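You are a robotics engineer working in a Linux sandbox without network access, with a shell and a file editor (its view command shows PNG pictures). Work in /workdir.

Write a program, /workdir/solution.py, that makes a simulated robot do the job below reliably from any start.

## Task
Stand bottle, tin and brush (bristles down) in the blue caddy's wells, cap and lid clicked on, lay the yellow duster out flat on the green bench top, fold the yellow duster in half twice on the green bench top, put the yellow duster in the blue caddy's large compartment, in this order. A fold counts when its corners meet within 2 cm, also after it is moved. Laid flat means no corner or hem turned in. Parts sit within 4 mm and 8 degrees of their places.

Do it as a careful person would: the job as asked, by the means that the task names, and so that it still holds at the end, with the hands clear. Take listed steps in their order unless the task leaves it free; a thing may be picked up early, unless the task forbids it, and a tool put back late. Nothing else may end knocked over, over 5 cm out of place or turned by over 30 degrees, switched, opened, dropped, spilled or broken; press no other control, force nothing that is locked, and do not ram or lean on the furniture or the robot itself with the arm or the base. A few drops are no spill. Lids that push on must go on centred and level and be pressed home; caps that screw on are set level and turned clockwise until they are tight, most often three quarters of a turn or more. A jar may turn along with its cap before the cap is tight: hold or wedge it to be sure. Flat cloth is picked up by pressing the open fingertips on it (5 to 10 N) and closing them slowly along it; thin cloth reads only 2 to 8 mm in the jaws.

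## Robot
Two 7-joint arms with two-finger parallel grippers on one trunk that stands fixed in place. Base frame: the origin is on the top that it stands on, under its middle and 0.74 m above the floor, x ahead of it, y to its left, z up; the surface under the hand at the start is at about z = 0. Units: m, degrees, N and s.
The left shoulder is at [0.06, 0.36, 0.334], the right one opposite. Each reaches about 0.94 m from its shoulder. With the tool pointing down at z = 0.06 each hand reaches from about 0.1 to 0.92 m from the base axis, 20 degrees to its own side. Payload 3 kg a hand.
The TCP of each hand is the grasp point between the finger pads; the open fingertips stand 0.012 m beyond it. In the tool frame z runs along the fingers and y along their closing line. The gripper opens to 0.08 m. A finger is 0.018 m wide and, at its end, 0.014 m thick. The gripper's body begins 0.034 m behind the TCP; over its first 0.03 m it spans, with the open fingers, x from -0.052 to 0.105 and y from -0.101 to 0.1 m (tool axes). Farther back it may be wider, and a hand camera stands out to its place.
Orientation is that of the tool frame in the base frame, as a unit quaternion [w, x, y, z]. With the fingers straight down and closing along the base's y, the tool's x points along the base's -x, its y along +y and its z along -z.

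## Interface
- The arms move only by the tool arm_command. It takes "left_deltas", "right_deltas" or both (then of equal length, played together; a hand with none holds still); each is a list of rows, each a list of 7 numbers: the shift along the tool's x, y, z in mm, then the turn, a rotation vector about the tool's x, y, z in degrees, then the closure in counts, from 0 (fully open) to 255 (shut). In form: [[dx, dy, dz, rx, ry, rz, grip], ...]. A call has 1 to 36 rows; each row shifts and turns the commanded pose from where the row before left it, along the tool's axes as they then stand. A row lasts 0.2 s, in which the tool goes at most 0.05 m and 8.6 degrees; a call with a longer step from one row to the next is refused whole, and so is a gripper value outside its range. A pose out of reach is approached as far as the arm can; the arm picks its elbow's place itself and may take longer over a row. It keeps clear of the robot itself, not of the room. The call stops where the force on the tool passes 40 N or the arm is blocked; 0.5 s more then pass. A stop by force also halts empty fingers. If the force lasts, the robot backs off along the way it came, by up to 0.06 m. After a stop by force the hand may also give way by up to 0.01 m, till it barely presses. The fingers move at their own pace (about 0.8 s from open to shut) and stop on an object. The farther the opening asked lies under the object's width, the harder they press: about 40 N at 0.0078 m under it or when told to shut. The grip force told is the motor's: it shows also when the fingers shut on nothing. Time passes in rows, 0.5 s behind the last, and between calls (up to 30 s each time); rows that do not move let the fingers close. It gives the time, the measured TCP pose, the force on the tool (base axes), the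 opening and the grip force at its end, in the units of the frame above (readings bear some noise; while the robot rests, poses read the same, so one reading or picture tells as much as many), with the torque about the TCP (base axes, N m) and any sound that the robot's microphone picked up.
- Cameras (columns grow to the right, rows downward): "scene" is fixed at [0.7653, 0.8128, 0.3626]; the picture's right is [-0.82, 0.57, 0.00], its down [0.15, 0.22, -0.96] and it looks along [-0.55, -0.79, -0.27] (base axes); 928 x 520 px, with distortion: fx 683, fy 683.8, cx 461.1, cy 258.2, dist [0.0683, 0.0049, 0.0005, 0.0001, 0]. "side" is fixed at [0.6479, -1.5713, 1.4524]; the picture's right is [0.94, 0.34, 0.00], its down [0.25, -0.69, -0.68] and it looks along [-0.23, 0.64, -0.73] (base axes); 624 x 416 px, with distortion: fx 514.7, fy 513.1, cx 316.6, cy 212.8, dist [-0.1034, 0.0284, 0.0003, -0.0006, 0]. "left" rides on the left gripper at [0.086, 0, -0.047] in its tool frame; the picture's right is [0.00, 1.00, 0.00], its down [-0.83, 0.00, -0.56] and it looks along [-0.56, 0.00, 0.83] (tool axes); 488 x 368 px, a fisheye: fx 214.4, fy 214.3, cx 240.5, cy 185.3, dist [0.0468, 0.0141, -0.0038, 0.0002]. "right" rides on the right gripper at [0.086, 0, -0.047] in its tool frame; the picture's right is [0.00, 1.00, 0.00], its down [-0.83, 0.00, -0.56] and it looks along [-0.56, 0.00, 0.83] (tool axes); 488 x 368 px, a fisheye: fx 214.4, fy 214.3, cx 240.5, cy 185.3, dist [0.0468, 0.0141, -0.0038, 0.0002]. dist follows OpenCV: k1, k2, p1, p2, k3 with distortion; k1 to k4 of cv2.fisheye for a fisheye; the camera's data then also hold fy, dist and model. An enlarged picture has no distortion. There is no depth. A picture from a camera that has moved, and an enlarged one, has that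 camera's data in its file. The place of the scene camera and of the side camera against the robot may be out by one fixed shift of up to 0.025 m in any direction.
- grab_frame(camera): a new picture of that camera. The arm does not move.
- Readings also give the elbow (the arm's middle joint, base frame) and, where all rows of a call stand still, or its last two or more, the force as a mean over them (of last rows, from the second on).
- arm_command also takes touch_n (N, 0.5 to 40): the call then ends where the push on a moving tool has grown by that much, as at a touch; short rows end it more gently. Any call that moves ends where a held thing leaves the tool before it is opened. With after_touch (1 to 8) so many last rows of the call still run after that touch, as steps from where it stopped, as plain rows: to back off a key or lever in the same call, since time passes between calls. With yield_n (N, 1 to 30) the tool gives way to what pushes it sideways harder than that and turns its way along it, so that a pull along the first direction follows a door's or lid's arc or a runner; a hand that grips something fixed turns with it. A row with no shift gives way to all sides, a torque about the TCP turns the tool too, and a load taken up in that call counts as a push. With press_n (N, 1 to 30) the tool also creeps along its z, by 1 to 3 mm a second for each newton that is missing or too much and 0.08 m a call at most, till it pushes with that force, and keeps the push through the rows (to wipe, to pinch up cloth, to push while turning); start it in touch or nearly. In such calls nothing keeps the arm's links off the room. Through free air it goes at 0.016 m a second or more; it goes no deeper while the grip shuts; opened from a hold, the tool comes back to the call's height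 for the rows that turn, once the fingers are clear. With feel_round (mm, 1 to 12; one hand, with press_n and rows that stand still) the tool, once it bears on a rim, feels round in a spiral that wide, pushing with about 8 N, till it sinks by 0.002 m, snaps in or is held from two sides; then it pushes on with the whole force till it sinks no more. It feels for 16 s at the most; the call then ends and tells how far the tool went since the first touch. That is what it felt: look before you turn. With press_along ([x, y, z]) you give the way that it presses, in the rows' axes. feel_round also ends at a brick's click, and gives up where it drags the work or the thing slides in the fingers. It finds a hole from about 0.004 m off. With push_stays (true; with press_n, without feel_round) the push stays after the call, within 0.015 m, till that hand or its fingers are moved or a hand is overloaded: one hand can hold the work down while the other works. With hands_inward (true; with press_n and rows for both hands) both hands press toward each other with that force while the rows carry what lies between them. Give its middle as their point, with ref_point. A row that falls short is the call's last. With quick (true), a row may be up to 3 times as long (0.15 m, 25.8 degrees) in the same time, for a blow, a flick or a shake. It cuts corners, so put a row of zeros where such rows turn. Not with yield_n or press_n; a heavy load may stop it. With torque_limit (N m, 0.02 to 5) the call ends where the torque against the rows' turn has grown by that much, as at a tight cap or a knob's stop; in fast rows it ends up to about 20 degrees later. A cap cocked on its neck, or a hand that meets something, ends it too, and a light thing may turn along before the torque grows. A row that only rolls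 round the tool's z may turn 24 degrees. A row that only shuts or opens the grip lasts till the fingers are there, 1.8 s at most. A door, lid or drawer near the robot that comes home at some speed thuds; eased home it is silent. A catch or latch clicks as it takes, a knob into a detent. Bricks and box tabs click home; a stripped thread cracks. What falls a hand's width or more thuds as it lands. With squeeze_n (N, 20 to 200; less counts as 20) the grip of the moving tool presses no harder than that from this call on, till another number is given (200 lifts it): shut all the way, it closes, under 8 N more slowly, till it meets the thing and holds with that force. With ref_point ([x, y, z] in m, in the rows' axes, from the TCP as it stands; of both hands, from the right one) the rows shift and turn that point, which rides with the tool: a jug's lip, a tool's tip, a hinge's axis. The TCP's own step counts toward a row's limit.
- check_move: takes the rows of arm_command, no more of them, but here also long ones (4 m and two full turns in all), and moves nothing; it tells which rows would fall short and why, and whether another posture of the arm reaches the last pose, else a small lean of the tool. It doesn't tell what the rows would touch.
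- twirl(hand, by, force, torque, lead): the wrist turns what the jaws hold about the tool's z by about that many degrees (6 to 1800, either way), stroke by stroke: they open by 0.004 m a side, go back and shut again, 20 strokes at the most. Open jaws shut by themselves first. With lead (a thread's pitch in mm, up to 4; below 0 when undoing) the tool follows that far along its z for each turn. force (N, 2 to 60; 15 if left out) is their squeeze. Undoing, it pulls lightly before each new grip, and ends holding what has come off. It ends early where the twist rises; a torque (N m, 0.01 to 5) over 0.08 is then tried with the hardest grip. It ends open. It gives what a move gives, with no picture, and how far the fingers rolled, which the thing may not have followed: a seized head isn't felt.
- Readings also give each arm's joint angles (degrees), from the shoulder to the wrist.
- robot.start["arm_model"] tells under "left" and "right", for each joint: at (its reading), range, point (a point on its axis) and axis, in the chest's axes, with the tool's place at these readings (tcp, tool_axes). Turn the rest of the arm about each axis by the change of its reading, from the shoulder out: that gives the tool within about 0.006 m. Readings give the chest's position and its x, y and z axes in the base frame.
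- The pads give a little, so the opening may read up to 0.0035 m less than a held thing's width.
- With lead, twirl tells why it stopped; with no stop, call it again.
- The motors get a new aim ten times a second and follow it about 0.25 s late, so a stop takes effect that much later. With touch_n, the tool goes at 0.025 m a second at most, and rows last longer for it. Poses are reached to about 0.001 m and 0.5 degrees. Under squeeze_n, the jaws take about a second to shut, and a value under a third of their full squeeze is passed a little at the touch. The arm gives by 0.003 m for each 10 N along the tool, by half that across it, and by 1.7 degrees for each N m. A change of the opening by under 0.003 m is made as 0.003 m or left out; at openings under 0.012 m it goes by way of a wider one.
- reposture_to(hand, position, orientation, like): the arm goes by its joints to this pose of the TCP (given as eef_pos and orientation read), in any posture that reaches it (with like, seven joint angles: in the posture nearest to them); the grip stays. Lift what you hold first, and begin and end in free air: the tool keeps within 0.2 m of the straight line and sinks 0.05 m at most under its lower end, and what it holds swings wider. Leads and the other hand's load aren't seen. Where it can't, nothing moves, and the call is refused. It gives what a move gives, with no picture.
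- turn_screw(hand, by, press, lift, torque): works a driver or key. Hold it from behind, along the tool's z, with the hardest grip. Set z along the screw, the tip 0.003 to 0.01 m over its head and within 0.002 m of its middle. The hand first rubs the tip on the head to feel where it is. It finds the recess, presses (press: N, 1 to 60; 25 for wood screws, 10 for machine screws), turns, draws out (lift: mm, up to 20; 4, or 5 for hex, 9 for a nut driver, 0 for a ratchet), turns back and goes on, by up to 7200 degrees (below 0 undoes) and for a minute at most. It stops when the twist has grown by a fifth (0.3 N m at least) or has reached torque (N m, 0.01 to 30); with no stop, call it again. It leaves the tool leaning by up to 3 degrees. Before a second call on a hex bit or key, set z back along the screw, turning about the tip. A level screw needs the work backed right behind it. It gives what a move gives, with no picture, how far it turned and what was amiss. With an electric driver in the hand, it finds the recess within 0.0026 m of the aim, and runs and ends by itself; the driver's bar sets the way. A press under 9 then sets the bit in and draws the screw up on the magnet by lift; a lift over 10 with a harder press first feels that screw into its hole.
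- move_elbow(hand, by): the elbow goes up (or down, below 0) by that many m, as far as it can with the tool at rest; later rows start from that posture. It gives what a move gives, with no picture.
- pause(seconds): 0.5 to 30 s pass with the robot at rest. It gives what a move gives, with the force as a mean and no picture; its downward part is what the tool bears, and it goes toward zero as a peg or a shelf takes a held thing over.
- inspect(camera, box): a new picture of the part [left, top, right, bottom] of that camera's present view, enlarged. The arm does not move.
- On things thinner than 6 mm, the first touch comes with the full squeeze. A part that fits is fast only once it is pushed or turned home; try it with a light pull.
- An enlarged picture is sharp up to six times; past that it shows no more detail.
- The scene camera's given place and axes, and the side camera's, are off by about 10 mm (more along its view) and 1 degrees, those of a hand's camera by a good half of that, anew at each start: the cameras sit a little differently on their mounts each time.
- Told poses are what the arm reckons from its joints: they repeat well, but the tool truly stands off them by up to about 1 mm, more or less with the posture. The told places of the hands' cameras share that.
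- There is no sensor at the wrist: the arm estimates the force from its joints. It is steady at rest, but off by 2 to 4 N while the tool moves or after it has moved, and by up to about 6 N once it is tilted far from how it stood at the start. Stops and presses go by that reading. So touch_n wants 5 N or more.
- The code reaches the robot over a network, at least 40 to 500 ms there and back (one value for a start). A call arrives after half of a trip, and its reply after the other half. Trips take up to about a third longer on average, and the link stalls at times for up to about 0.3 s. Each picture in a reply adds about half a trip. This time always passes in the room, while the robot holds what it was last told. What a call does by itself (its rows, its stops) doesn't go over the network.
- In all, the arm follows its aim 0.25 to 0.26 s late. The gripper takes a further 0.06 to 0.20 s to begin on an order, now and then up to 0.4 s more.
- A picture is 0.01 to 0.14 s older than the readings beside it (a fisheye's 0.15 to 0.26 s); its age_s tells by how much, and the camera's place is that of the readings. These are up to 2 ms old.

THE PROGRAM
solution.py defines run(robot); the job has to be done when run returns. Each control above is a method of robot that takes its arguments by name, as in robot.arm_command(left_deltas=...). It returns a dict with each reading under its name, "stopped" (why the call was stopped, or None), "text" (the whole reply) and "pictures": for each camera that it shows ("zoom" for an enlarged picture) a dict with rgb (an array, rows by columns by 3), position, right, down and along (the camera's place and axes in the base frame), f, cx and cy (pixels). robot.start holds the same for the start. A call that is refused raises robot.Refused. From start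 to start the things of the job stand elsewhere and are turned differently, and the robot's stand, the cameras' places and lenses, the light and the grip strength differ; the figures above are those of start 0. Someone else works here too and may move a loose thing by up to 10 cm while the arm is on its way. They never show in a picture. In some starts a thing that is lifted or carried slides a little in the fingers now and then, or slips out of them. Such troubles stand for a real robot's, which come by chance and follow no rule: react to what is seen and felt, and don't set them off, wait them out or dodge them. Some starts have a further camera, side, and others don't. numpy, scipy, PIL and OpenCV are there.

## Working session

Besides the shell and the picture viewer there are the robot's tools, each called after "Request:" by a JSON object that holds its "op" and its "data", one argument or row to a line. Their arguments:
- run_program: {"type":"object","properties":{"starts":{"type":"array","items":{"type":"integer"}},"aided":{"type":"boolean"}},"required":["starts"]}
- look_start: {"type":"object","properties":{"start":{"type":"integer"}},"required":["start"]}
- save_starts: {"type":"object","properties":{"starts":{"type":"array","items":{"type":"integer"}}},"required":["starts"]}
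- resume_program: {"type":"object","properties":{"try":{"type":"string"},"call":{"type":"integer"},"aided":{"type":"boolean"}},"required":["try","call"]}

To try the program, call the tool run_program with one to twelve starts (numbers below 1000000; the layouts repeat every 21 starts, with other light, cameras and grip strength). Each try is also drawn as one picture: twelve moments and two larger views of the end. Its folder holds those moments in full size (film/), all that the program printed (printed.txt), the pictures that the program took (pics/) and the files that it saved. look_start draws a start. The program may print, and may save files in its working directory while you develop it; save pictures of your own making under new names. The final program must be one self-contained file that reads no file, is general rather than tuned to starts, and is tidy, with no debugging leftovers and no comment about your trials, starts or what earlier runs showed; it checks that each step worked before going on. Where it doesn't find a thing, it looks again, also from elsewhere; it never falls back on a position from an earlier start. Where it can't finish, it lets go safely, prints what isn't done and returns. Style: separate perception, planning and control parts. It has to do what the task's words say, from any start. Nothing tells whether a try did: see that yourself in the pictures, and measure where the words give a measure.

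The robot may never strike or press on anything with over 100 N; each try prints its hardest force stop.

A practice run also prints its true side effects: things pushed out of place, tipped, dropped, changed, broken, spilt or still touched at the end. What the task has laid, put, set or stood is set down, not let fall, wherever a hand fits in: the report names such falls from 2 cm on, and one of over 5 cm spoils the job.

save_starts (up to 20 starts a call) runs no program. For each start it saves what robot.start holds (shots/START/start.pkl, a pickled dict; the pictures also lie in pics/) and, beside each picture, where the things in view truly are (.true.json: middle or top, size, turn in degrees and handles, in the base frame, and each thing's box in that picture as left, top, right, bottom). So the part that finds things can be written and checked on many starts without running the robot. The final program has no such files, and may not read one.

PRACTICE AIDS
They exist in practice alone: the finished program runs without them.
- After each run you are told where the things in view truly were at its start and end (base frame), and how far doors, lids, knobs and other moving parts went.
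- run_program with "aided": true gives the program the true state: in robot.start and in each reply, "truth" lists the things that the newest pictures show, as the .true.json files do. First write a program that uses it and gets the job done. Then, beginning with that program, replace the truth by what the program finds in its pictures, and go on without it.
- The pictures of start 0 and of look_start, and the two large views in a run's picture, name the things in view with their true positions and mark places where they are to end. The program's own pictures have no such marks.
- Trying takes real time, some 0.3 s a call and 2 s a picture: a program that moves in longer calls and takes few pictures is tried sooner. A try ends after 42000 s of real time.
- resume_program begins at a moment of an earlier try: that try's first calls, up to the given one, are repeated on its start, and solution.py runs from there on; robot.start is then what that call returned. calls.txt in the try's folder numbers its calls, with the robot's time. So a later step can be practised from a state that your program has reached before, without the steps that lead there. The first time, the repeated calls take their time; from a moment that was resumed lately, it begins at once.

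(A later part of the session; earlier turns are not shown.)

```bash
cd /workdir; cat src/f_fold.py
```

```text
class Folder:
    """Lays the duster out, folds it twice and puts it in the caddy."""
    ASIDE = Pose(0.10, 0.54, 0.22, -35)

    def __init__(self, station):
        self.station, self.arms, self.eye, self.scene = station, station.arms, station.eye, station.scene
        self.lays = plan_lays(self.scene.caddy)
        self.picture, self.outline, self.led = None, None, np.zeros(2)

    # ---- looking

    def stand_back(self, near):
        """Takes the left hand aside and the right hand's camera over a point, with both elbows up."""
        poses = {'left': self.ASIDE, 'right': self.eye.over(*near, 0.40, min(135, self.scene.easy_yaw(np.append(near, 0))))}
        paths = {}
        for hand, pose in poses.items():
            here = self.arms.pose(hand)
            paths[hand] = [here if here.z > 0.1 else here.shifted(*-0.03 * heading(here.yaw)).but(z=0.12), pose]
        arrived = self.arms.move(paths, FAST, rest=2)
        for hand, pose in poses.items():
            if not (arrived and self.arms.stands_easy(hand)):
                self.arms.swing_out(hand, pose, 10)

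    def look(self, z=0.002, near=None):
        """Sights the duster from above.  Returns the four sides that fit it best."""
        if near is None:
            near = self.lays.spot if self.outline is None else middle_of(self.outline)
        for attempt in range(3):
            self.stand_back(near)
            pictures = chain([self.eye.look()], self.station.lookouts())
            self.outline = next((outline for outline in (duster_outline(picture, z) for picture in pictures)
                                 if outline is not None), None)
            if self.outline is None:
                break
            middle = middle_of(self.outline)
            if length(middle - near) < 0.10 or attempt == 2:
                self.picture = self.eye.zoom(np.append(middle, z), length(self.outline - middle).max() + 0.015)
                close = duster_outline(self.picture, z)
                self.outline = self.outline if close is None else close
                return fit_quad(self.outline)
            near = middle
        raise Stuck('the duster was not found')

    # ---- the moves that the steps are made of

    def approach(self, grips):
        """The hands' paths to just above their grips, each coming from its own side."""
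        return {hand: [grip.shifted(*-0.05 * heading(grip.yaw)).but(z=0.14), grip.but(z=0.06)]
                for hand, grip in grips.items()}

    def reach(self, grips):
        """Brings the hands over their grips; False if they can't get there or the duster has moved."""
        return (grips is not None and self.arms.move(self.approach(grips), FAST, rest=1)
                and not duster_is_gone(self.eye.look(), self.outline))

    def take(self, grips, force=7, **options):
        """Pinches the duster; where that fails the hands are drawn clear again."""
        return self.reach(grips) and (self.arms.move(grips, GENTLE) and self.arms.pinch(list(grips), force, **options)
                                      or self.let_go(list(grips)))

    def held(self, hands):
        return {hand: self.arms.pose(hand) for hand in hands}

    def let_go(self, hands):
        """Opens the jaws a little and draws the hands back along their fingers."""
        poses = {hand: self.arms.pose(hand).but(gap=0.034) for hand in hands}
        self.arms.move({hand: [pose, pose.shifted(*-0.045 * pose.axes[:, 2])] for hand, pose in poses.items()}, GENTLE)
        return False

    def lay_down(self, hands, spacing, lay):
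        """Hangs the held cloth, lays it along the bench and lets go.  False if it slipped on the way."""
        up, down = laying_paths(self.held(hands), spacing, lay)
        rising, sinking = (BRISK, STEADY) if lay.profile is WHOLE else (STEADY, GENTLE)
        whole = self.arms.move(up, rising, rest=2) and self.arms.move(down, sinking)
        if not whole:
            self.set_down(hands)
        whole = whole and self.arms.bear(hands)
        self.let_go(hands)
        self.led = heading(lay.way)
        return whole

    def set_down(self, hands):
        """Lowers whatever the hands still hold, drawing it out across the middle of the work space."""
        poses = self.held(hands)
        middle, spot = np.mean([pose.point for pose in poses.values()], axis=0), self.lays.spot
        shift = spot + (0, min(0.4 * middle[2], 0.12) * np.sign(spot[1] - middle[1])) - middle[:2]
        self.arms.move({hand: pose.shifted(*shift).but(z=0.03) for hand, pose in poses.items()}, STEADY)

    def slide(self, strokes):
        """Presses shut fingertips on the cloth and shifts each by its stroke."""
        paths = self.approach({hand: tip for hand, (tip, _) in strokes.items()})
        if self.arms.move(paths, FAST, rest=1):
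            for hand, (tip, stroke) in strokes.items():
                drawn = [tip.shifted(*share * stroke, -0.0042) for share in (0, 0, 0.25, 0.5, 0.75, 1, 1)]
                landing = [tip.shifted(dz=dz) for dz in (0.006, 0.002, 0.0, -0.0015, -0.003)]
                paths[hand] = [*landing, *drawn, drawn[-1].but(z=0.04)]
            self.arms.move(paths, STEADY)

    # ---- the steps

    def spread(self, lay, misses):
        """Hangs the duster by two corners and lays it down; after a miss, by other corners."""
        options = list(spreading_grips(self.scene, self.outline, self.led))
        for grips, spacing in options[misses % len(options):]:
            if self.arms.can_move({hand: path + [grips[hand]] for hand, path in self.approach(grips).items()}):
                return self.take(grips) and self.lay_down(list(grips), spacing, lay)
        return False

    def lay_out(self):
        """Spreads the duster till it lies flat and square.  Returns its sides."""
        spreads, misses, strokes = 0, 0, 1
        for _ in range(18):
            quad = self.look()
            handy = lies_handy(quad, self.lays.spot)
            if handy and strokes == 0 and is_spread(quad):
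                self.slide(smoothing_strokes(self.scene, quad, self.led))
                strokes += 1
            elif handy and is_flat(quad):
                if abs(skew(quad)) < 0.008 or strokes > 2:
                    return quad
                self.slide(squaring_strokes(self.scene, quad))
                strokes += 1
            elif self.spread(self.lays.spreads[spreads % 2], misses // 2):
                spreads, misses, strokes = spreads + 1, 0, 0
            else:
                misses += 1
        raise Stuck('the duster could not be laid flat')

    def fold_once(self, quad):
        """Lifts the duster by the middles of two hems, so that it hangs in half, and lays it down."""
        return self.take(crease_grips(self.scene, quad, self.lays.fold.way)) and self.lay_down(HANDS, None, self.lays.fold)

    def fold_again(self):
        """Carries one end of the once folded duster over to the other."""
        for _ in range(3):
            quad = self.look(0.004)
            if not is_folded(quad, 1):
                break
            near, far = np.array(side_toward(quad, 0)), np.array(side_toward(quad, 180)[::-1])
            along = unit((far - near).sum(axis=0))
            if not self.take(end_grips(self.scene, self.outline, near, along), 9, sweep=along, holds=(FOUR_LAYERS, 0.0)):
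                continue
            held, far_end = self.held(HANDS), strip_end(self.outline, far, along)
            if not self.lift_end(held, folding_paths(held, far_end), along):
                continue
            outline = duster_outline(self.eye.zoom(np.append(far.mean(axis=0), 0.003), 0.11), 0.003)
            paths = folding_paths(held, far_end if outline is None else strip_end(outline, far, along))
            whole = self.arms.move({hand: path[-2:] for hand, path in paths.items()}, STEADY) and self.arms.bear(HANDS)
            self.arms.move({hand: ironing_path(pose, along) for hand, pose in self.held(HANDS).items()}, GENTLE)
            return whole
        return False

    def lift_end(self, held, paths, along):
        """Takes the gathered end most of the way over, or lays it back if a layer stays behind."""
        lifted = self.arms.move({hand: path[:2] for hand, path in paths.items()}, GENTLE, rest=2)
        behind = paths['right'][1].point[:2] - 0.03 * along
        if lifted and self.arms.bear(HANDS) and not cloth_lies_at(self.eye.look(), behind, 0.012):
            if self.arms.move({hand: path[2:-2] for hand, path in paths.items()}, STEADY, rest=2):
                return True
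        self.arms.move({hand: pose.shifted(*-0.01 * along).but(z=0.025) for hand, pose in held.items()}, GENTLE)
        self.arms.move({hand: ironing_path(pose, -along) for hand, pose in self.held(HANDS).items()}, GENTLE)
        return False

    def stow(self):
        """Draws the twice folded duster into the caddy by its last crease."""
        quad = self.look(0.009)
        for _ in range(3):
            self.station.update_caddy(self.eye.look())
            stowed = in_compartment(self.outline, self.scene.caddy)
            if not is_folded(quad, 2) or stagger(self.picture, self.outline, quad) > (0.016 if stowed else 0.014):
                break
            if stowed:
                return True
            grips, inward = bundle_grip(self.scene, self.outline, quad)
            if self.take(grips, 8, sweep=inward, holds=(EIGHT_LAYERS, FOUR_LAYERS)):
                self.arms.move({'right': stowing_path(self.arms.pose('right'), self.scene.caddy)}, GENTLE)
                self.let_go(['right'])
                quad = self.look(0.012, self.scene.caddy.carry([*COMPARTMENT, 0])[:2])
            else:
                quad = self.look(0.009)
        return False

    def put_away(self):
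        self.arms.swing_out('left', self.ASIDE, 10)
        for _ in range(6):
            if self.fold_once(self.lay_out()) and self.fold_again() and self.stow():
                return
        raise Stuck('the duster could not be folded and put in the caddy')
```

```bash
cd /workdir; cat src/d_control.py
```

```text
# ======================================================================================
# Control
# ======================================================================================

ROW_TIME = 0.2
Pace = namedtuple('Pace', 'speed spin quick')        # m/s, degrees/s, whether rows are quick ones
FAST, BRISK = Pace(0.40, 90, True), Pace(0.23, 41, False)
STEADY, GENTLE, SLOW = Pace(0.14, 41, False), Pace(0.10, 30, False), Pace(0.025, 10, False)


class Arms:
    """Moves the hands through lists of poses and keeps the newest readings."""

    def __init__(self, robot):
        self.robot = robot
        self.state = robot.start
        self.model = robot.start['arm_model']
        self.chest = np.array(robot.start['chest position'])
        self.aim = {hand: Pose(0, 0, 0, 45, gap=self.gap(hand)) for hand in HANDS}
        self.sounds = ''

    def gap(self, hand):
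        return self.state[hand + '_finger_gap']

    def force(self, hand):
        return TO_BENCH @ self.state[hand + '_contact_force']

    def shoulder(self, hand):
        return TO_BENCH @ (self.chest + self.model[hand]['point'][0])

    def stands_easy(self, hand):
        """Whether the elbow is up and the upper arm untwisted, which keeps the arms apart."""
        return self.state[hand + '_elbow'][2] > 0.58 and abs(self.state[hand + '_joint angles'][2]) < 22

    def pose(self, hand):
        w, x, y, z = self.state[hand + '_orientation']
        axes = TO_BENCH @ Rotation.from_quat([x, y, z, w]).as_matrix() @ FINGERS_DOWN
        yaw, roll, pitch = Rotation.from_matrix(axes).as_euler('ZXY', degrees=True)
        aim = self.aim[hand]
        return Pose(*TO_BENCH @ self.state[hand + '_eef_pos'], wrap(yaw, aim.yaw), pitch, -roll, aim.gap)

    def steps(self, paths, pace):
        """For each hand, its pose now and after each row on the way through its path.  The hands keep abreast."""
        paths = {hand: np.array([self.pose(hand), *(path if isinstance(path, list) else [path])])
                 for hand, path in paths.items()}
        spans = np.array([np.diff(path, axis=0) for path in paths.values()])
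        times = np.maximum(length(spans[..., :3]) / pace.speed, np.abs(spans[..., 3:6]).sum(axis=-1) / pace.spin)
        counts = np.maximum(np.ceil(times.max(axis=0) / ROW_TIME - 1e-6), 1).astype(int)
        return {hand: [Pose(*path[0])] + [Pose(*values[:6], end[6]) for start, end, count in zip(path, path[1:], counts)
                                          for values in np.linspace(start, end, count + 1)[1:]]
                for hand, path in paths.items()}

    @staticmethod
    def rows(steps, first=0):
        """One call's worth of rows, from a step on."""
        def row(a, b):
            spin = Rotation.from_matrix(a.axes.T @ b.axes).as_rotvec(degrees=True)
            return np.round([*1000 * (b.point - a.point) @ a.axes, *spin, 255 * np.clip(1 - b.gap / 0.08, 0, 1)], 4).tolist()

        return {hand + '_deltas': list(map(row, poses[first:], poses[first + 1:first + 37])) for hand, poses in steps.items()}

    def note(self, reply):
        self.state = reply
        self.sounds += str(reply.get('heard', ''))

    def move(self, paths, pace=BRISK, rest=0, **options):
        """Leads hands through poses and lets them rest for so many rows; False if they are stopped."""
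        steps = {hand: poses + poses[-1:] * rest for hand, poses in self.steps(paths, pace).items()}
        self.aim.update({hand: poses[-1] for hand, poses in steps.items()})
        hand, poses = next(iter(steps.items()))
        for first in range(0, len(poses) - 1, 36):
            self.note(self.robot.arm_command(**self.rows(steps, first), **options, **({'quick': True} if pace.quick else {})))
            if 'left the tool' in str(self.state['stopped']) and not options and self.bear(steps):
                done = min(np.argmin([length(pose.point - self.pose(hand).point) for pose in poses[1:]]) + 2, len(poses))
                return done == len(poses) or self.move({hand: steps[hand][done:] for hand in steps}, pace)
            if self.state['stopped'] or any('out of reach' in key for key in self.state):
                return False
        return True

    def can_move(self, paths):
        return 'fall short' not in self.robot.check_move(**self.rows(self.steps(paths, Pace(0.5, 100, True))))['text']

    def bear(self, hands):
        """Whether the jaws of all these hands are held apart by something."""
        return all(self.gap(hand) > self.aim[hand].gap + 0.0009 and self.state[hand + '_grasp_force'] > 1.5 for hand in hands)

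    def press(self, hand, force, rows, **options):
        """Presses straight down, however the hand leans."""
        pose = self.pose(hand)
        return self.move({hand: pose}, rest=rows - 1, press_n=force, press_along=(-UP @ pose.axes).tolist(), **options)

    def pinch(self, hands, force, sweep=(0.0, 0.0), holds=(0.0,)):
        """Presses the open fingertips on cloth and closes them along it; with `sweep`, one finger stays
        where it is while the other closes that way.  The jaws end at the first of the openings `holds` that
        bears on the cloth, since a harder grip squeezes inner layers out.  False if a hand got nothing."""
        sweep, loose = np.array(sweep), hands
        for _ in range(3):
            poses = {hand: self.pose(hand).but(gap=self.gap(hand)) for hand in hands}
            count = int(max(pose.gap for pose in poses.values()) / 0.006) + 1
            if self.move({hand: [pose] * 2 + [pose.but(gap=gap).shifted(*(pose.gap - gap) / 2 * sweep).shifted(0.0003 * (i % 2))
                                              for i, gap in enumerate(np.linspace(pose.gap, min(pose.gap, 0.015), count))]
                          for hand, pose in poses.items()}, press_n=force) or max(map(self.gap, hands)) < 0.02:
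                break
        else:
            return False
        for before, gap in zip((0.015, *holds), holds):
            self.move({hand: self.pose(hand).but(gap=gap).shifted(*(before - gap) / 3 * sweep, 0.001) for hand in loose})
            loose = [hand for hand in hands if not self.bear([hand])]
            if not loose:
                return all(self.gap(hand) < 0.016 for hand in hands)
        return False

    def swing(self, hand, pose, joints):
        """Goes to a pose by the joints, into the posture nearest to the given one."""
        x, y, z, w = Rotation.from_matrix(TO_BENCH.T @ pose.axes).as_quat()
        try:
            self.note(self.robot.reposture_to(hand=hand, position=(pose.point @ TO_BENCH).tolist(),
                                              orientation=[w, x, y, z], like=[float(q) for q in joints]))
        except self.robot.Refused:
            return False
        self.aim[hand] = pose.but(gap=self.aim[hand].gap)
        return not self.state['stopped']

    def swing_out(self, hand, pose, elbow=30):
        """Goes to a pose with the elbow swung outward, away from the post between the arms."""
        side = 1 if hand == 'right' else -1
        toward = bearing(pose.point - self.shoulder(hand))
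        wrist = side * (toward - pose.yaw) + 0.4 * elbow
        return self.swing(hand, pose, [side * (toward - 45) - elbow, 20, elbow, 130, -0.7 * elbow, 40, wrist])


class Eye:
    """The right hand's camera."""

    def __init__(self, robot, arms):
        self.robot, self.arms = robot, arms
        self.mount, self.cast = np.zeros(6), np.zeros(2)
        self.lens = Picture(robot.start['pictures']['right'], self.mount)
        pose = arms.pose('right')
        self.offset, self.attitude = (self.lens.origin - pose.point) @ pose.axes, pose.axes.T @ self.lens.axes

    def over(self, u, v, z, yaw, pitch=20.0):
        """The hand's pose that puts the camera at a point."""
        return Pose(*(np.array([u, v, z]) - Pose(0, 0, 0, yaw, pitch).axes @ self.offset), yaw, pitch)

    def look(self):
        return Picture(self.robot.grab_frame(camera='right')['pictures']['right'], self.mount, self.cast)

    def zoom(self, point, radius):
        """An enlarged picture of a ball about a point."""
        pose = self.arms.pose('right')
        self.lens.told_origin, self.lens.told_axes = pose.point + pose.axes @ self.offset, pose.axes @ self.attitude
        self.lens.remount(self.mount)
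        size = np.array(self.lens.rgb.shape[1::-1])
        half = np.clip(np.arctan(radius / length(point - self.lens.origin)) * self.lens.focal[0], 30, 150)
        middle = np.clip(self.lens.project(np.array(point)), half, size - half)
        box = [int(x) for x in (*(middle - half), *(middle + half))]
        return Picture(self.robot.inspect(camera='right', box=box)['pictures']['zoom'], self.mount, self.cast)
```

```bash
cd /workdir; cat src/c_plan.py
```

```text
# ======================================================================================
# Planning
# ======================================================================================

def underside(x, y, z, step=0.006):
    """Points that fill a level rectangle."""
    xs, ys = (np.linspace(*span, int((span[1] - span[0]) / step) + 2) for span in (x, y))
    return np.array([(a, b, z) for a in xs for b in ys])


HAND_BODY = np.vstack([underside((-0.026, 0.026), (-0.101, 0.101), -0.036),
                       underside((-0.033, 0.033), (-0.101, 0.101), -0.075, 0.02),
                       underside((-0.052, -0.026), (-0.02, 0.02), -0.034),
                       underside((-0.052, -0.05), (-0.02, 0.02), -0.07),
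                       underside((0.072, 0.105), (-0.014, 0.014), -0.036),
                       underside((-0.05, 0.05), (-0.05, 0.05), -0.13, 0.025)])
FINGER = np.vstack([underside((-0.009, 0.009), (0.0, 0.014), 0.012), underside((-0.011, 0.011), (0.014, 0.026), -0.02)])


def hand_points(pose):
    finger = FINGER + [0, pose.gap / 2, 0]
    return pose.point + np.vstack([HAND_BODY, finger, finger * [1, -1, 1]]) @ pose.axes.T


class Relief:
    """A height map of the things on the bench, each grown sideways by a margin."""
    CELL = 0.002
    CORNER = np.array([BENCH[0] - 0.2, BENCH[2] - 0.2])

    def __init__(self, solids, margin):
        self.heights = np.zeros((600, 800), np.float32)
        levels = [(z, points[points[:, 2] > z - 0.002]) for points in solids for z in np.unique(points[:, 2].round(3))]
        for z, points in sorted(levels, key=lambda level: level[0]):
            outline = cv2.convexHull(self.cells(points).astype(np.int32))
            cv2.fillConvexPoly(self.heights, outline, float(z))
            cv2.polylines(self.heights, [outline], True, float(z), int(2 * margin / self.CELL) + 1)

    def cells(self, points):
        return np.clip(np.round((points[:, :2] - self.CORNER) / self.CELL).astype(int), 0, (799, 599))

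    def room(self, points):
        """By how much points could sink before one of them meets something."""
        column, row = self.cells(points).T
        return (points[:, 2] - self.heights[row, column]).min()


class Scene:
    """What was last seen on the bench."""

    def __init__(self, shoulders):
        self.shoulders, self.shoulder = shoulders, shoulders['right']
        self.columns = [(point[:2], 0.07) for point in shoulders.values()] + [(np.zeros(2), 0.05)]
        self.caddy, self.duster, self.parts = None, None, {}

    def relief(self, margin, without=None, hollow=False):
        solids = [place.carry(PARTS[name].hull) for name, place in self.parts.items() if name != without]
        solids += [self.caddy.carry(piece) for piece in (CADDY_PIECES if hollow else [corners(*CADDY_HALF, CADDY_RIM)])]
        solids += [] if self.duster is None else [self.duster]
        return Relief(solids, margin)

    def camera_is_clear(self, pose):
        """Whether the hand's camera keeps off the arms' bases and the post between them."""
        camera = (pose.point + pose.axes @ (0.09, 0, -0.05))[:2]
        return all(length(camera - middle) > radius + 0.02 for middle, radius in self.columns)

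    def crowding(self, point, hand):
        """By how much a hand is too near to the robot's own parts, or to the bench's edge."""
        gaps = [length(hand[::4, :2] - middle).min() - radius - 0.015 for middle, radius in self.columns]
        gaps += [length((point - self.shoulder)[:2]) - 0.31, 0.0 if on_bench(point, 0.05) else -0.05]
        return -sum(min(gap, 0.0) for gap in gaps)

    def easy_yaw(self, point):
        """The middle of the right hand's range of yaw at a point."""
        return wrap(bearing(point - self.shoulder), 60) + 45


Hold = namedtuple('Hold', 'shift axes')     # a held part's frame in the hand's
PLAY = 0.016                                # by how much the jaws open wider than a part
RIGHTING = 45                               # the most that the hand leans to stand a part up


def hold_of(pose, place):
    return Hold((place.point - pose.point) @ pose.axes, pose.axes.T @ place.axes)


def held_points(name, hold, pose):
    return pose.point + (hold.shift + PARTS[name].hull @ hold.axes.T) @ pose.axes.T


def tip_drop(pitch):
    """How far the fingertips reach below the grasp point."""
    return 0.012 * np.cos(np.radians(pitch)) + 0.009 * abs(np.sin(np.radians(pitch)))


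def grasp_of(name, place, yaw, pitch):
    """The pose, with about that yaw, that takes an upright part."""
    part = PARTS[name]
    yaw = wrap(place.yaw, yaw, 180) if name == 'brush' else yaw
    return Pose(place.u, place.v, place.z + part.grip, yaw, pitch, 0, part.width + PLAY)


def grasps(name, scene):
    """Poses that take a part, the best first."""
    return filter(scene.camera_is_clear, (upright_grasps if scene.parts[name].upright else askew_grasps)(name, scene))


def upright_grasps(name, scene):
    """Poses that take an upright part without touching its neighbours, the easiest first."""
    place, relief = scene.parts[name], scene.relief(0.003, name)
    turns = (0, 90, -90) if name == 'brush' else (0, -25, 25, -55, 55, -85, 85, -115, -150)
    poses = dict.fromkeys(grasp_of(name, place, scene.easy_yaw(place.point) + turn_by, pitch)
                          for turn_by in turns for pitch in (-15, -21, 0, 15))
    return (pose for pose in poses if relief.room(hand_points(pose)) > 0.0)


def bite(name, line):
    """How jaws that close along a line, given in a part's own axes, meet the part: how far they
    are from square to it, its width between them, and the heights at which they can take it."""
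    part, (x, y, z) = PARTS[name], np.abs(line)
    if name == 'brush':
        ways = [(x, 0.070, (0.025,)), (y, part.width, (0.025,)), (z, part.height, (0.017,))]
    elif name == 'bottle':
        ways = [(np.hypot(x, y), part.width, (part.grip, 0.035))]
    else:
        ways = [(np.hypot(x, y), part.width, (0.7 * part.height, 0.3 * part.height)), (z, part.height, (part.height / 2,))]
    square, width, heights = max(ways)
    return np.degrees(np.arccos(min(square, 1.0))), width, heights


def askew_grasps(name, scene):
    """Poses that take a part however it leans or lies.  The best have the jaws square to it, as deep
    as the things around it let them go, and the hand leaning over its top, ready to stand it up."""
    place, easy = scene.parts[name], scene.easy_yaw(scene.parts[name].point)
    for_fingers, for_body = scene.relief(0.001, name, hollow=True), scene.relief(0.003, hollow=True)

    def options(yaw):
        for pitch, roll in product((-15, 0, 15, 30, RIGHTING), (0, -15, 15, -30, 30)):
            pose = Pose(0.0, 0.0, 0.0, yaw, pitch, roll)
            slant, width, heights = bite(name, pose.axes[:, 1] @ place.axes)
            if slant > (25 if width < 0.06 else 8):
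                continue
            pose = pose.but(gap=width + PLAY)
            cost = slant / 3 + abs(roll) / 15 + abs(yaw - easy) / 90 + max(angle_between(-pose.axes[:, 2], place.up), 15) / 6
            body, fingers = np.split(hand_points(pose), [len(HAND_BODY)])
            for height, aside, back in product(heights, (0.0, -0.005, 0.005), (0.0, 0.004, 0.008)):
                point = place.carry([0, 0, height]) + pose.axes @ (aside, 0, -back)
                room = min(for_body.room(body + point) - 0.002, for_fingers.room(fingers + point) - 0.001, 0.0)
                yield cost + 250 * (abs(aside) + back) + 0.3 * heights.index(height) - 3000 * room, pose.shifted(*point)

    best = (min(options(easy + turn_by), default=None) for turn_by in range(-150, 151, 10))
    return [pose for _, pose in sorted(filter(None, best))]


def setting_of(name, hold, target, *attitude):
    """The pose with this yaw, pitch and roll that rests a held part at a target, with the jaws shut."""
    pose = Pose(0.0, 0.0, 0.0, *attitude, 0.0)
    return pose.shifted(*(target.point - pose.axes @ hold.shift)[:2], target.z - held_points(name, hold, pose)[:, 2].min())


def body_points(pose):
    return pose.point + HAND_BODY @ pose.axes.T


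def resting_lean(name, hold, target):
    """The hand's pitch and roll at which a part that is held askew, once let go, comes to rest
    as the target leans, or else standing, lying or upside down, whichever is first in reach."""
    tilts = {lean: angle_between(Pose(0, 0, 0, 0, *lean).axes @ hold.axes[:, 2], UP)
             for lean in product(range(-RIGHTING, RIGHTING + 1, 3), (0, -30, 30))
             if body_points(setting_of(name, hold, target, 0, *lean))[:, 2].min() > 0.005}
    tipping = bearing((PARTS[name].height, PARTS[name].width))
    for goal, slack in ((0, 0.8 * tipping), (90, 0.6 * (90 - tipping)), (180, 0)) if target.upright else ((target.tilt, 0),):
        lean = min(tilts, key=lambda lean: abs(tilts[lean] - goal) + abs(lean[0]) / 30 + 0.7 * abs(lean[1]))
        if abs(tilts[lean] - goal) < slack:
            break
    return lean


def settings(name, scene, grasp, target):
    """Poses that set a part, taken at `grasp`, down at a target; those with room for the hand and with the
    least turning first.  A part that has to be laid down is laid so that the hand can stand it up next."""
    place, easy, relief = scene.parts[name], scene.easy_yaw(target.point), scene.relief(0.006, name, hollow=True)
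    hold = hold_of(grasp, place)
    lean = (grasp.pitch, 0.0) if place.upright else resting_lean(name, hold, target)
    top = Pose(0, 0, 0, 0, *lean).axes @ hold.axes[:, 2]
    if not target.upright:
        yaws = [wrap(target.yaw - bearing(top), easy)]
    elif name == 'brush' and place.upright:
        yaws = [wrap(grasp.yaw - place.yaw + target.yaw + flip, easy) for flip in (0, 180)]
    else:
        yaws = [grasp.yaw] + [wrap(target.yaw + yaw, easy) for yaw in range(0, 360, 15)]

    def cost(pose):
        poses, turning = [pose], abs(pose.yaw - grasp.yaw)
        if abs(top[2]) < 0.6:
            yaw = wrap(pose.yaw + bearing(top), easy)
            poses.append(Pose(*target.point[:2] + 0.7 * PARTS[name].height * heading(yaw), 0.025, yaw, RIGHTING))
            turning += 3 * max(abs(yaw - easy) - 70, 0)
        return turning - 1e5 * sum(min(0.0, relief.room(body_points(pose)) - 0.009) for pose in poses)

    return sorted((setting_of(name, hold, target, yaw, *lean) for yaw in yaws if abs(yaw - easy) < 140), key=cost)


def carry_route(name, scene, hold, width, start, end):
    """The route that carries a part lowest over the bench while the arm keeps well off the robot."""
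    relief = scene.relief(0.012, name)
    relief.heights[relief.heights > 0] += 0.01
    side = np.cross(UP, unit((end.point - start.point) * [1, 1, 0]))
    share = np.linspace(0, 1, int(length(end.point - start.point) / 0.03) + 4)
    swerves = np.linspace(-0.18, 0.18, 25)
    bends = 6 * (swerves[:, None] - swerves) ** 2 + (np.abs(swerves[:, None] - swerves) > 0.035)
    totals, stations, choices = np.where(np.abs(swerves) < 1e-6, 0.0, 1e3), [], []
    for done in share:
        pose = Pose(0.0, 0.0, 0.0, *(np.interp(done, (0.2, 0.95), ends) for ends in zip(start[3:6], end[3:6])), 0.0)
        hand = hand_points(pose.but(gap=width))
        load = np.vstack([hand, held_points(name, hold, pose)])
        points = (start.point + done * (end.point - start.point) + np.outer(swerves, side)) * [1, 1, 0]
        needs = np.array([0.014 - relief.room(load + point) for point in points])
        costs = needs + [4 * scene.crowding(point, hand + point) for point in points]
        stations.append([pose.but(u=u, v=v, z=z) for (u, v, _), z in zip(points, needs)])
        choices.append((totals + bends).argmin(axis=1))
        totals = costs + ((totals + bends).min(axis=1) if done else totals)
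    lane, route = len(swerves) // 2, []
    for station, choice in zip(stations[::-1], choices[::-1]):
        route.insert(0, station[lane])
        lane = choice[lane]
    needs = np.array([pose.z for pose in route])
    needs[[0, -1]] = np.maximum(needs[[0, -1]], (start.z, end.z))
    apart = np.abs(np.arange(len(needs))[:, None] - np.arange(len(needs)))
    heights = (needs - 0.015 * np.maximum(apart - 1, 0)).max(axis=1)
    return [pose.but(z=z) for pose, z in zip(route, heights)] + [end]


def thumb_on(name, seat, setting):
    """The pose that rests the shut fingertips on the middle of a seated part."""
    tip = setting.axes @ (-0.009 * np.sign(setting.pitch), 0, 0.012)
    return setting.shifted(*seat.carry([0, 0, PARTS[name].height]) - tip - setting.point)


def resting_places(name, scene, grasp, near):
    """Bare spots of the bench with room for the hand all round, the nearest first.  The lid can't
    stand on its edge, so half way through turning it over it is leant against the caddy's wall."""
    if name == 'lid' and 90 < angle_between(-grasp.axes[:, 2], scene.parts[name].up) < 145:
        return [Place(*scene.caddy.carry([-CADDY_HALF[0] - 0.014, COMPARTMENT[1], 0]), scene.caddy.yaw, 113)]
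    relief = scene.relief(0.004, name)
    spots = [np.array([u, v, 0.0]) for u in np.arange(0.1, 0.8, 0.03) for v in np.arange(-0.05, 0.38, 0.03)]
    free = [spot for spot in spots if length((spot - scene.shoulder)[:2]) > 0.33
            and relief.room(spot + lathe((0.02, 0.001), (0.06, 0.001), (0.1, 0.001), (0.125, 0.03))) > 0]
    return [Place(*spot, scene.caddy.yaw) for spot in sorted(free, key=lambda spot: length(spot - near))[:30:10]]


# ---- the duster

# A way to lay held cloth down.  end: where the hands' middle ends;  way: the bearing that they lead it along
# profile: from the hang on, how far short of the end they are, and how high;  lean: how far the fingers point back
# pitches: each hand's, which keep the forearms apart
Lay = namedtuple('Lay', 'end way profile lean pitches')

WHOLE = ((0.29, 0.33), (0.28, 0.285), (0.235, 0.225), (0.10, 0.08), (0.037, 0.025), (0.0, 0.0165))
HALVED = ((0.245, 0.17), (0.235, 0.156), (0.165, 0.137), (0.115, 0.124), (0.08, 0.104), (0.045, 0.07), (0.02, 0.035), (0.0, 0.027))
Lays = namedtuple('Lays', 'spot spreads fold')
TOWARD_LEFT = heading(135)
INSET = 0.013

# Openings of the jaws that hold so many layers of the duster lightly.
FOUR_LAYERS, EIGHT_LAYERS = 0.0035, 0.009
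# The second fold: how much of the strip's end the jaws gather, and the arc (share of the way, height) that they take.
GATHER = 0.036
ARC = ((0.02, 0.03), (0.11, 0.06), (0.29, 0.095), (0.5, 0.112), (0.72, 0.095), (0.9, 0.055), (1.0, 0.025))
# Stowing: how far short of its end the hand is, how high, and how far its fingers point ahead.  Pointing ahead
# keeps the bend at the jaws as it was in the pinch, so that the top layer is not drawn out.
OVER_WALL = ((0.22, 0.048, 33), (0.135, 0.05, 34), (0.06, 0.05, 29), (0.0, 0.042, 20), (0.0, 0.032, -5))


def plan_lays(caddy):
    """Where the duster is laid at each step: on clear bench beside the caddy, in both hands' reach."""
    spot = np.array([np.clip(caddy.carry(corners(*CADDY_HALF, 0))[:, 0].min() - 0.19, 0.24, 0.32), 0.26])
    crease = np.array([spot[0], np.clip(caddy.carry([*COMPARTMENT, 0])[1] + 0.05, 0.32, 0.385)])
    spreads = [Lay(spot + 0.135 * heading(way), way, WHOLE, 0, {'left': 5, 'right': -12}) for way in (90, -90)]
    return Lays(spot, spreads, Lay(crease, 90, HALVED, 25, {'left': 0, 'right': 0}))


def wrist_bend(pose, shoulder):
    """About how far the wrist is bent at a pose on the bench.  A straight wrist misreads forces."""
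    away, lean = (pose.point - shoulder)[:2], np.degrees(pose.axes[:2, 2])
    return np.hypot(max(112 * (length(away) - 0.35) - 1.4 * lean @ unit(away), 0), lean @ left_of(unit(away)))


def hands_are_clear(poses):
    return len(poses) < 2 or cKDTree(hand_points(poses['left'])).query(hand_points(poses['right']))[0].min() > 0.010


def share_out(scene, *poses, hands=('right', 'left')):
    """Gives each pose to the hand on its side, leaning so that the wrists are bent and the hands
    keep apart, with the fingertips just off the cloth.  None if the hands would meet."""
    leans = []
    for hand, pose in zip(hands, sorted(poses, key=lambda pose: pose.point[:2] @ TOWARD_LEFT)):
        yaw = wrap(pose.yaw, 135 if hand == 'right' else -45)
        options = [pose.but(z=pose.z + tip_drop(pitch), yaw=yaw, pitch=pitch) for pitch in (0, 5, -5, 10, -10, 15, -15)]
        leans.append([(abs(option.pitch - 1) + 4 * max(0, 15 - wrist_bend(option, scene.shoulders[hand])), option)
                      for option in options])
    choices = sorted(product(*leans), key=lambda choice: sum(cost for cost, _ in choice))
    return next(filter(hands_are_clear, (dict(zip(hands, [pose for _, pose in choice])) for choice in choices)), None)


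def pinch_at(point, facing, gap, z=0.004):
    """A pinch whose jaws close across the direction that the back of the hand faces."""
    return Pose(point[0], point[1], z, bearing(facing), 0.0, 0.0, gap)


def tip_pinch(tip, toward, straight):
    """A narrow tip is taken across its width; a corner by the hem that leads toward the other hand,
    and a little way along it where that hem runs straight from hand to hand."""
    if tip.angle < 60:
        inward = unit(tip.legs.sum(axis=0))
        return pinch_at(tip.point + 0.015 * inward, inward, 0.06)
    hem, other = sorted(tip.legs, key=lambda leg: -leg @ toward)
    hem, inset = (unit(toward), 0.04) if straight else (hem, INSET)
    inward = left_of(hem) * np.sign(left_of(hem) @ other)
    return pinch_at(tip.point + inset * hem + 0.012 * inward, hem, 0.05)


def spreading_grips(scene, outline, led):
    """Pinches to hang the duster from, each with the spacing for the hang: first the two ends of a
    straight hem, then two tips that stick out of the heap, and last any one part that sticks out.
    What trailed when the duster was last led along the bench is likelier to be a hem than a crease."""
    middle, options = middle_of(outline), []
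    if in_caddy(np.append(middle, 0), scene.caddy):
        yield share_out(scene, pinch_at(middle, heading(scene.caddy.yaw + 90), 0.05, 0.012)), 0.0
    for a, b in combinations(find_tips(outline), 2):
        span, lead = b.point - a.point, 150 * ((a.point + b.point) / 2 - middle) @ led
        in_line = min((a.legs @ unit(span)).max(), -(b.legs @ unit(span)).min()) > 0.95
        flaw = abs(a.angle - 90) + abs(b.angle - 90)
        if in_line and flaw < 30 and 0.85 < length(span) / DUSTER_SIDE < 1.05:
            options.append((flaw + lead + 0.4 * abs(wrap(bearing(span), 0, 180)), a, b, None))
        elif 0.1 < length(span) < 1.05 * DUSTER_SIDE:
            cost = sum(500 - 1000 * length(tip.point - middle) + 2 * max(0, tip.angle - 92) for tip in (a, b))
            options.append((cost + lead, a, b, 0.25))
    for _, a, b, spacing in sorted(options, key=lambda option: option[0]):
        grips = share_out(scene, *(tip_pinch(tip, other.point - tip.point, spacing is None) for tip, other in ((a, b), (b, a))))
        if grips:
            yield grips, spacing
    for point in (outline[np.argmax(length(outline - middle))], outline[np.argmax(outline[:, 0])]):
        inward = unit(middle - point)
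        yield share_out(scene, pinch_at(point + 0.02 * inward, inward, 0.06)), 0.0


def is_spread(quad):
    """Whether the duster lies open, though a hem may stand up or a corner be turned in."""
    return quad.sides.min() > 0.84 * DUSTER_SIDE and quad.dent < 0.02


def is_flat(quad):
    return quad.sides.min() > 0.953 * DUSTER_SIDE and quad.dent < 0.008


def lies_handy(quad, spot):
    """Whether the duster lies near a spot and about square to the bench."""
    return length(quad.corners.mean(axis=0) - spot) < 0.08 and abs(bearing(quad.corners[1] - quad.corners[0])) < 15


def is_folded(quad, times):
    """Whether the outline is that of the duster folded in half so many times, with no layer sticking out."""
    shares = np.array([1.0 if times == 1 else 0.5, 0.5] * 2)
    excess = quad.sides - shares * DUSTER_SIDE
    return quad.dent < 0.015 and excess.min() > -0.02 and (excess < (0.014, 0.007) * 2).all()


def in_compartment(outline, caddy):
    inside = (outline - caddy.point[:2]) @ caddy.axes[:2, :2] - COMPARTMENT
    return (np.abs(inside).max(axis=0) < COMPARTMENT_HALF).all()


def skew(quad):
    """By how much the first diagonal is longer than the second."""
    return length(quad.corners[2] - quad.corners[0]) - length(quad.corners[3] - quad.corners[1])


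def corner_strokes(scene, quad, strokes):
    """For each hand, where its shut fingertips rest on one of the given corners, and that corner's stroke."""
    plan = {}
    for corner, stroke in strokes.items():
        outward = unit(quad.corners[corner] - quad.corners[corner - 2])
        hand, point = 'left' if outward[0] < 0 else 'right', quad.corners[corner] - 0.035 * outward
        away, pitch = point - scene.shoulders[hand][:2], 5 if hand == 'left' else 15
        plan[hand] = Pose(*point, 0.004 + tip_drop(pitch), bearing(away), pitch, 0, 0.0), stroke
    return plan


def smoothing_strokes(scene, quad, led):
    """Strokes that draw the duster away from the hem that it was led by, so that this hem unrolls."""
    room = BENCH[3] + 0.005 - quad.corners[:, 1].max() if led[1] < 0 else np.inf
    stroke = -led * min(0.018 + DUSTER_SIDE - quad.sides.min(), 0.06, max(room, 0.01))
    return corner_strokes(scene, quad, {corner: stroke for corner in np.argsort(quad.corners @ led)[:2]})


def squaring_strokes(scene, quad):
    """Strokes that stretch the shorter diagonal."""
    stretch = 0.001 + 0.45 * abs(skew(quad))
    return corner_strokes(scene, quad, {corner: stretch * unit(quad.corners[corner] - quad.corners[corner - 2])
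                                        for corner in ((1, 3) if skew(quad) > 0 else (0, 2))})


def crease_grips(scene, quad, way):
    """Pinches at the middles of two opposite hems, which hang the duster folded in half.  The half that
    is laid underneath takes the longer way round the fold, so they are shifted toward the other half."""
    a, b = (np.mean(side_toward(quad, way + side), axis=0) - 0.003 * heading(way) for side in (-90, 90))
    along = unit(b - a)
    return share_out(scene, pinch_at(a + 0.021 * along, along, 0.04), pinch_at(b - 0.021 * along, -along, 0.04))


def edge_pinch(edge, inward, facing, depth, z):
    """A pinch with one finger on the cloth and the other, tilted down to the bench, just beside its edge."""
    gap = depth + 0.006
    pinch = pinch_at(edge + (depth - gap / 2) * inward, facing, gap, z)
    return pinch.but(roll=-2.7 * np.sign(left_of(facing) @ inward))


def strip_end(outline, ends, outward):
    """The two points of the once folded duster's end that lie just inside its hems and its crease,
    given about where the corners of that end are."""
    points = []
    for corner, side, inset in zip(ends, (-1, 1), (0.020, 0.014)):
        near = outline[length(outline - corner) < max(0.04, 0.025 + length(outline - corner).min())]
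        across = side * unit(ends[1] - ends[0])
        line = corner + (((near - corner) @ across).max() - inset) * across
        points.append(crossing(near, line, outward)[1])
    return np.array(points)


def end_grips(scene, outline, ends, along):
    """Pinches that gather both layers at the end of the once folded duster."""
    hems, crease = strip_end(outline, ends, -along)
    return share_out(scene, edge_pinch(hems, along, -left_of(along), GATHER, 0.006),
                     edge_pinch(crease, along, left_of(along), GATHER, 0.006))


def folding_paths(held, far_end):
    """The hands' arcs that bring the gathered end down on the far one.  It is led a little past,
    since the upper half falls back when the folded duster is drawn along."""
    across = unit(far_end[1] - far_end[0])
    span = (held['left'].point - held['right'].point)[:2]
    first = far_end[0] - (GATHER - 0.007) * left_of(across)
    goals, swing = {'right': first, 'left': first + length(span) * across}, bearing(across) - bearing(span)
    return {hand: [pose.shifted(*share * (goals[hand] - pose.point[:2])).but(
                z=z, yaw=pose.yaw + share * swing, roll=(1 - share) * pose.roll) for share, z in ARC]
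            for hand, pose in held.items()}


def ironing_path(pose, along):
    """From where a hand set the gathered end down: it opens to give the pleat room, then strokes and presses it flat."""
    opening = [pose.shifted(*gap / 2 * along).but(gap=gap) for gap in (0.015, 0.03, 0.045)]
    behind, on_end = (pose.shifted(*way * along).but(gap=0.0, z=tip_drop(pose.pitch)) for way in (-0.015, GATHER - 0.012))
    return [*opening, opening[-1].but(z=0.06), behind.but(z=0.06), behind.but(z=0.06), behind.shifted(dz=0.012),
            on_end.shifted(dz=0.011), *[on_end.shifted(dz=0.0025)] * 10, on_end.but(z=0.06)]


def bundle_grip(scene, outline, quad):
    """A pinch that gathers the twice folded duster's last crease, far from the loose corners, and the way that it sweeps."""
    hems, closed = side_toward(quad, 0)
    inward = left_of(unit(closed - hems))
    edge, _ = crossing(outline, closed - 0.034 * unit(closed - hems), inward)
    return share_out(scene, edge_pinch(edge, inward, closed - hems, 0.032, 0.009)), inward


def stowing_path(held, caddy):
    """Draws the folded duster over the caddy's wall, keeping its loose corners on the ground as long as may be."""
    way, end = heading(caddy.yaw), caddy.carry([COMPARTMENT[0] + 0.060, COMPARTMENT[1] + 0.032, 0])[:2]
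    to_go, yaw = (end - held.point[:2]) @ way, np.clip(held.yaw, caddy.yaw + 84, caddy.yaw + 92)
    rest = [Pose(*(end - short * way), z, yaw, 5, roll, held.gap) for short, z, roll in OVER_WALL if short < max(to_go - 0.01, 0.14)]
    first = held.shifted(*0.006 * way).but(z=0.026, roll=12)
    return [first, first.shifted(*(rest[0].point - first.point) / 3).but(z=0.034, roll=24), *rest]


def laying_paths(held, spacing, lay):
    """The hands' paths up to the hang, and from there down to where the cloth lies."""
    across = wrap(lay.way + 90, 135, 180)
    points = np.array([held[hand].point[:2] for hand in held])
    span = held['left'].point - held['right'].point if len(held) == 2 else np.zeros(2)
    before = np.array([*points.mean(axis=0), wrap(bearing(span), 135), length(span[:2])])
    after = np.array([*(lay.end - lay.profile[0][0] * heading(lay.way)), across,
                      before[3] + 0.003 if spacing is None else spacing])
    up, down = {}, {}
    for hand, pose in held.items():
        side, yaw = (0.5, across - 180) if hand == 'left' else (-0.5, across)
        pitch, roll = lay.pitches[hand], lay.lean * np.sin(np.radians(lay.way - yaw))
        up[hand] = [pose.but(z=0.06 if lay.profile is WHOLE else 0.13)]
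        for done in (0.25, 0.5, 0.75, 1.0):
            u, v, angle, apart = before + done * (after - before)
            up[hand].append(Pose(*(np.array([u, v]) + side * apart * heading(angle)),
                                 np.interp(done, (0, 0.5), (up[hand][0].z, lay.profile[0][1])), pose.yaw + done * (yaw - pose.yaw),
                                 *[np.interp(done, (0.25, 1), ends) for ends in ((pose.pitch, pitch), (0, roll))], 0.0))
        down[hand] = [up[hand][-1].shifted(*(lay.profile[0][0] - short) * heading(lay.way)).but(z=z)
                      for short, z in lay.profile[1:]]
    return up, down
```

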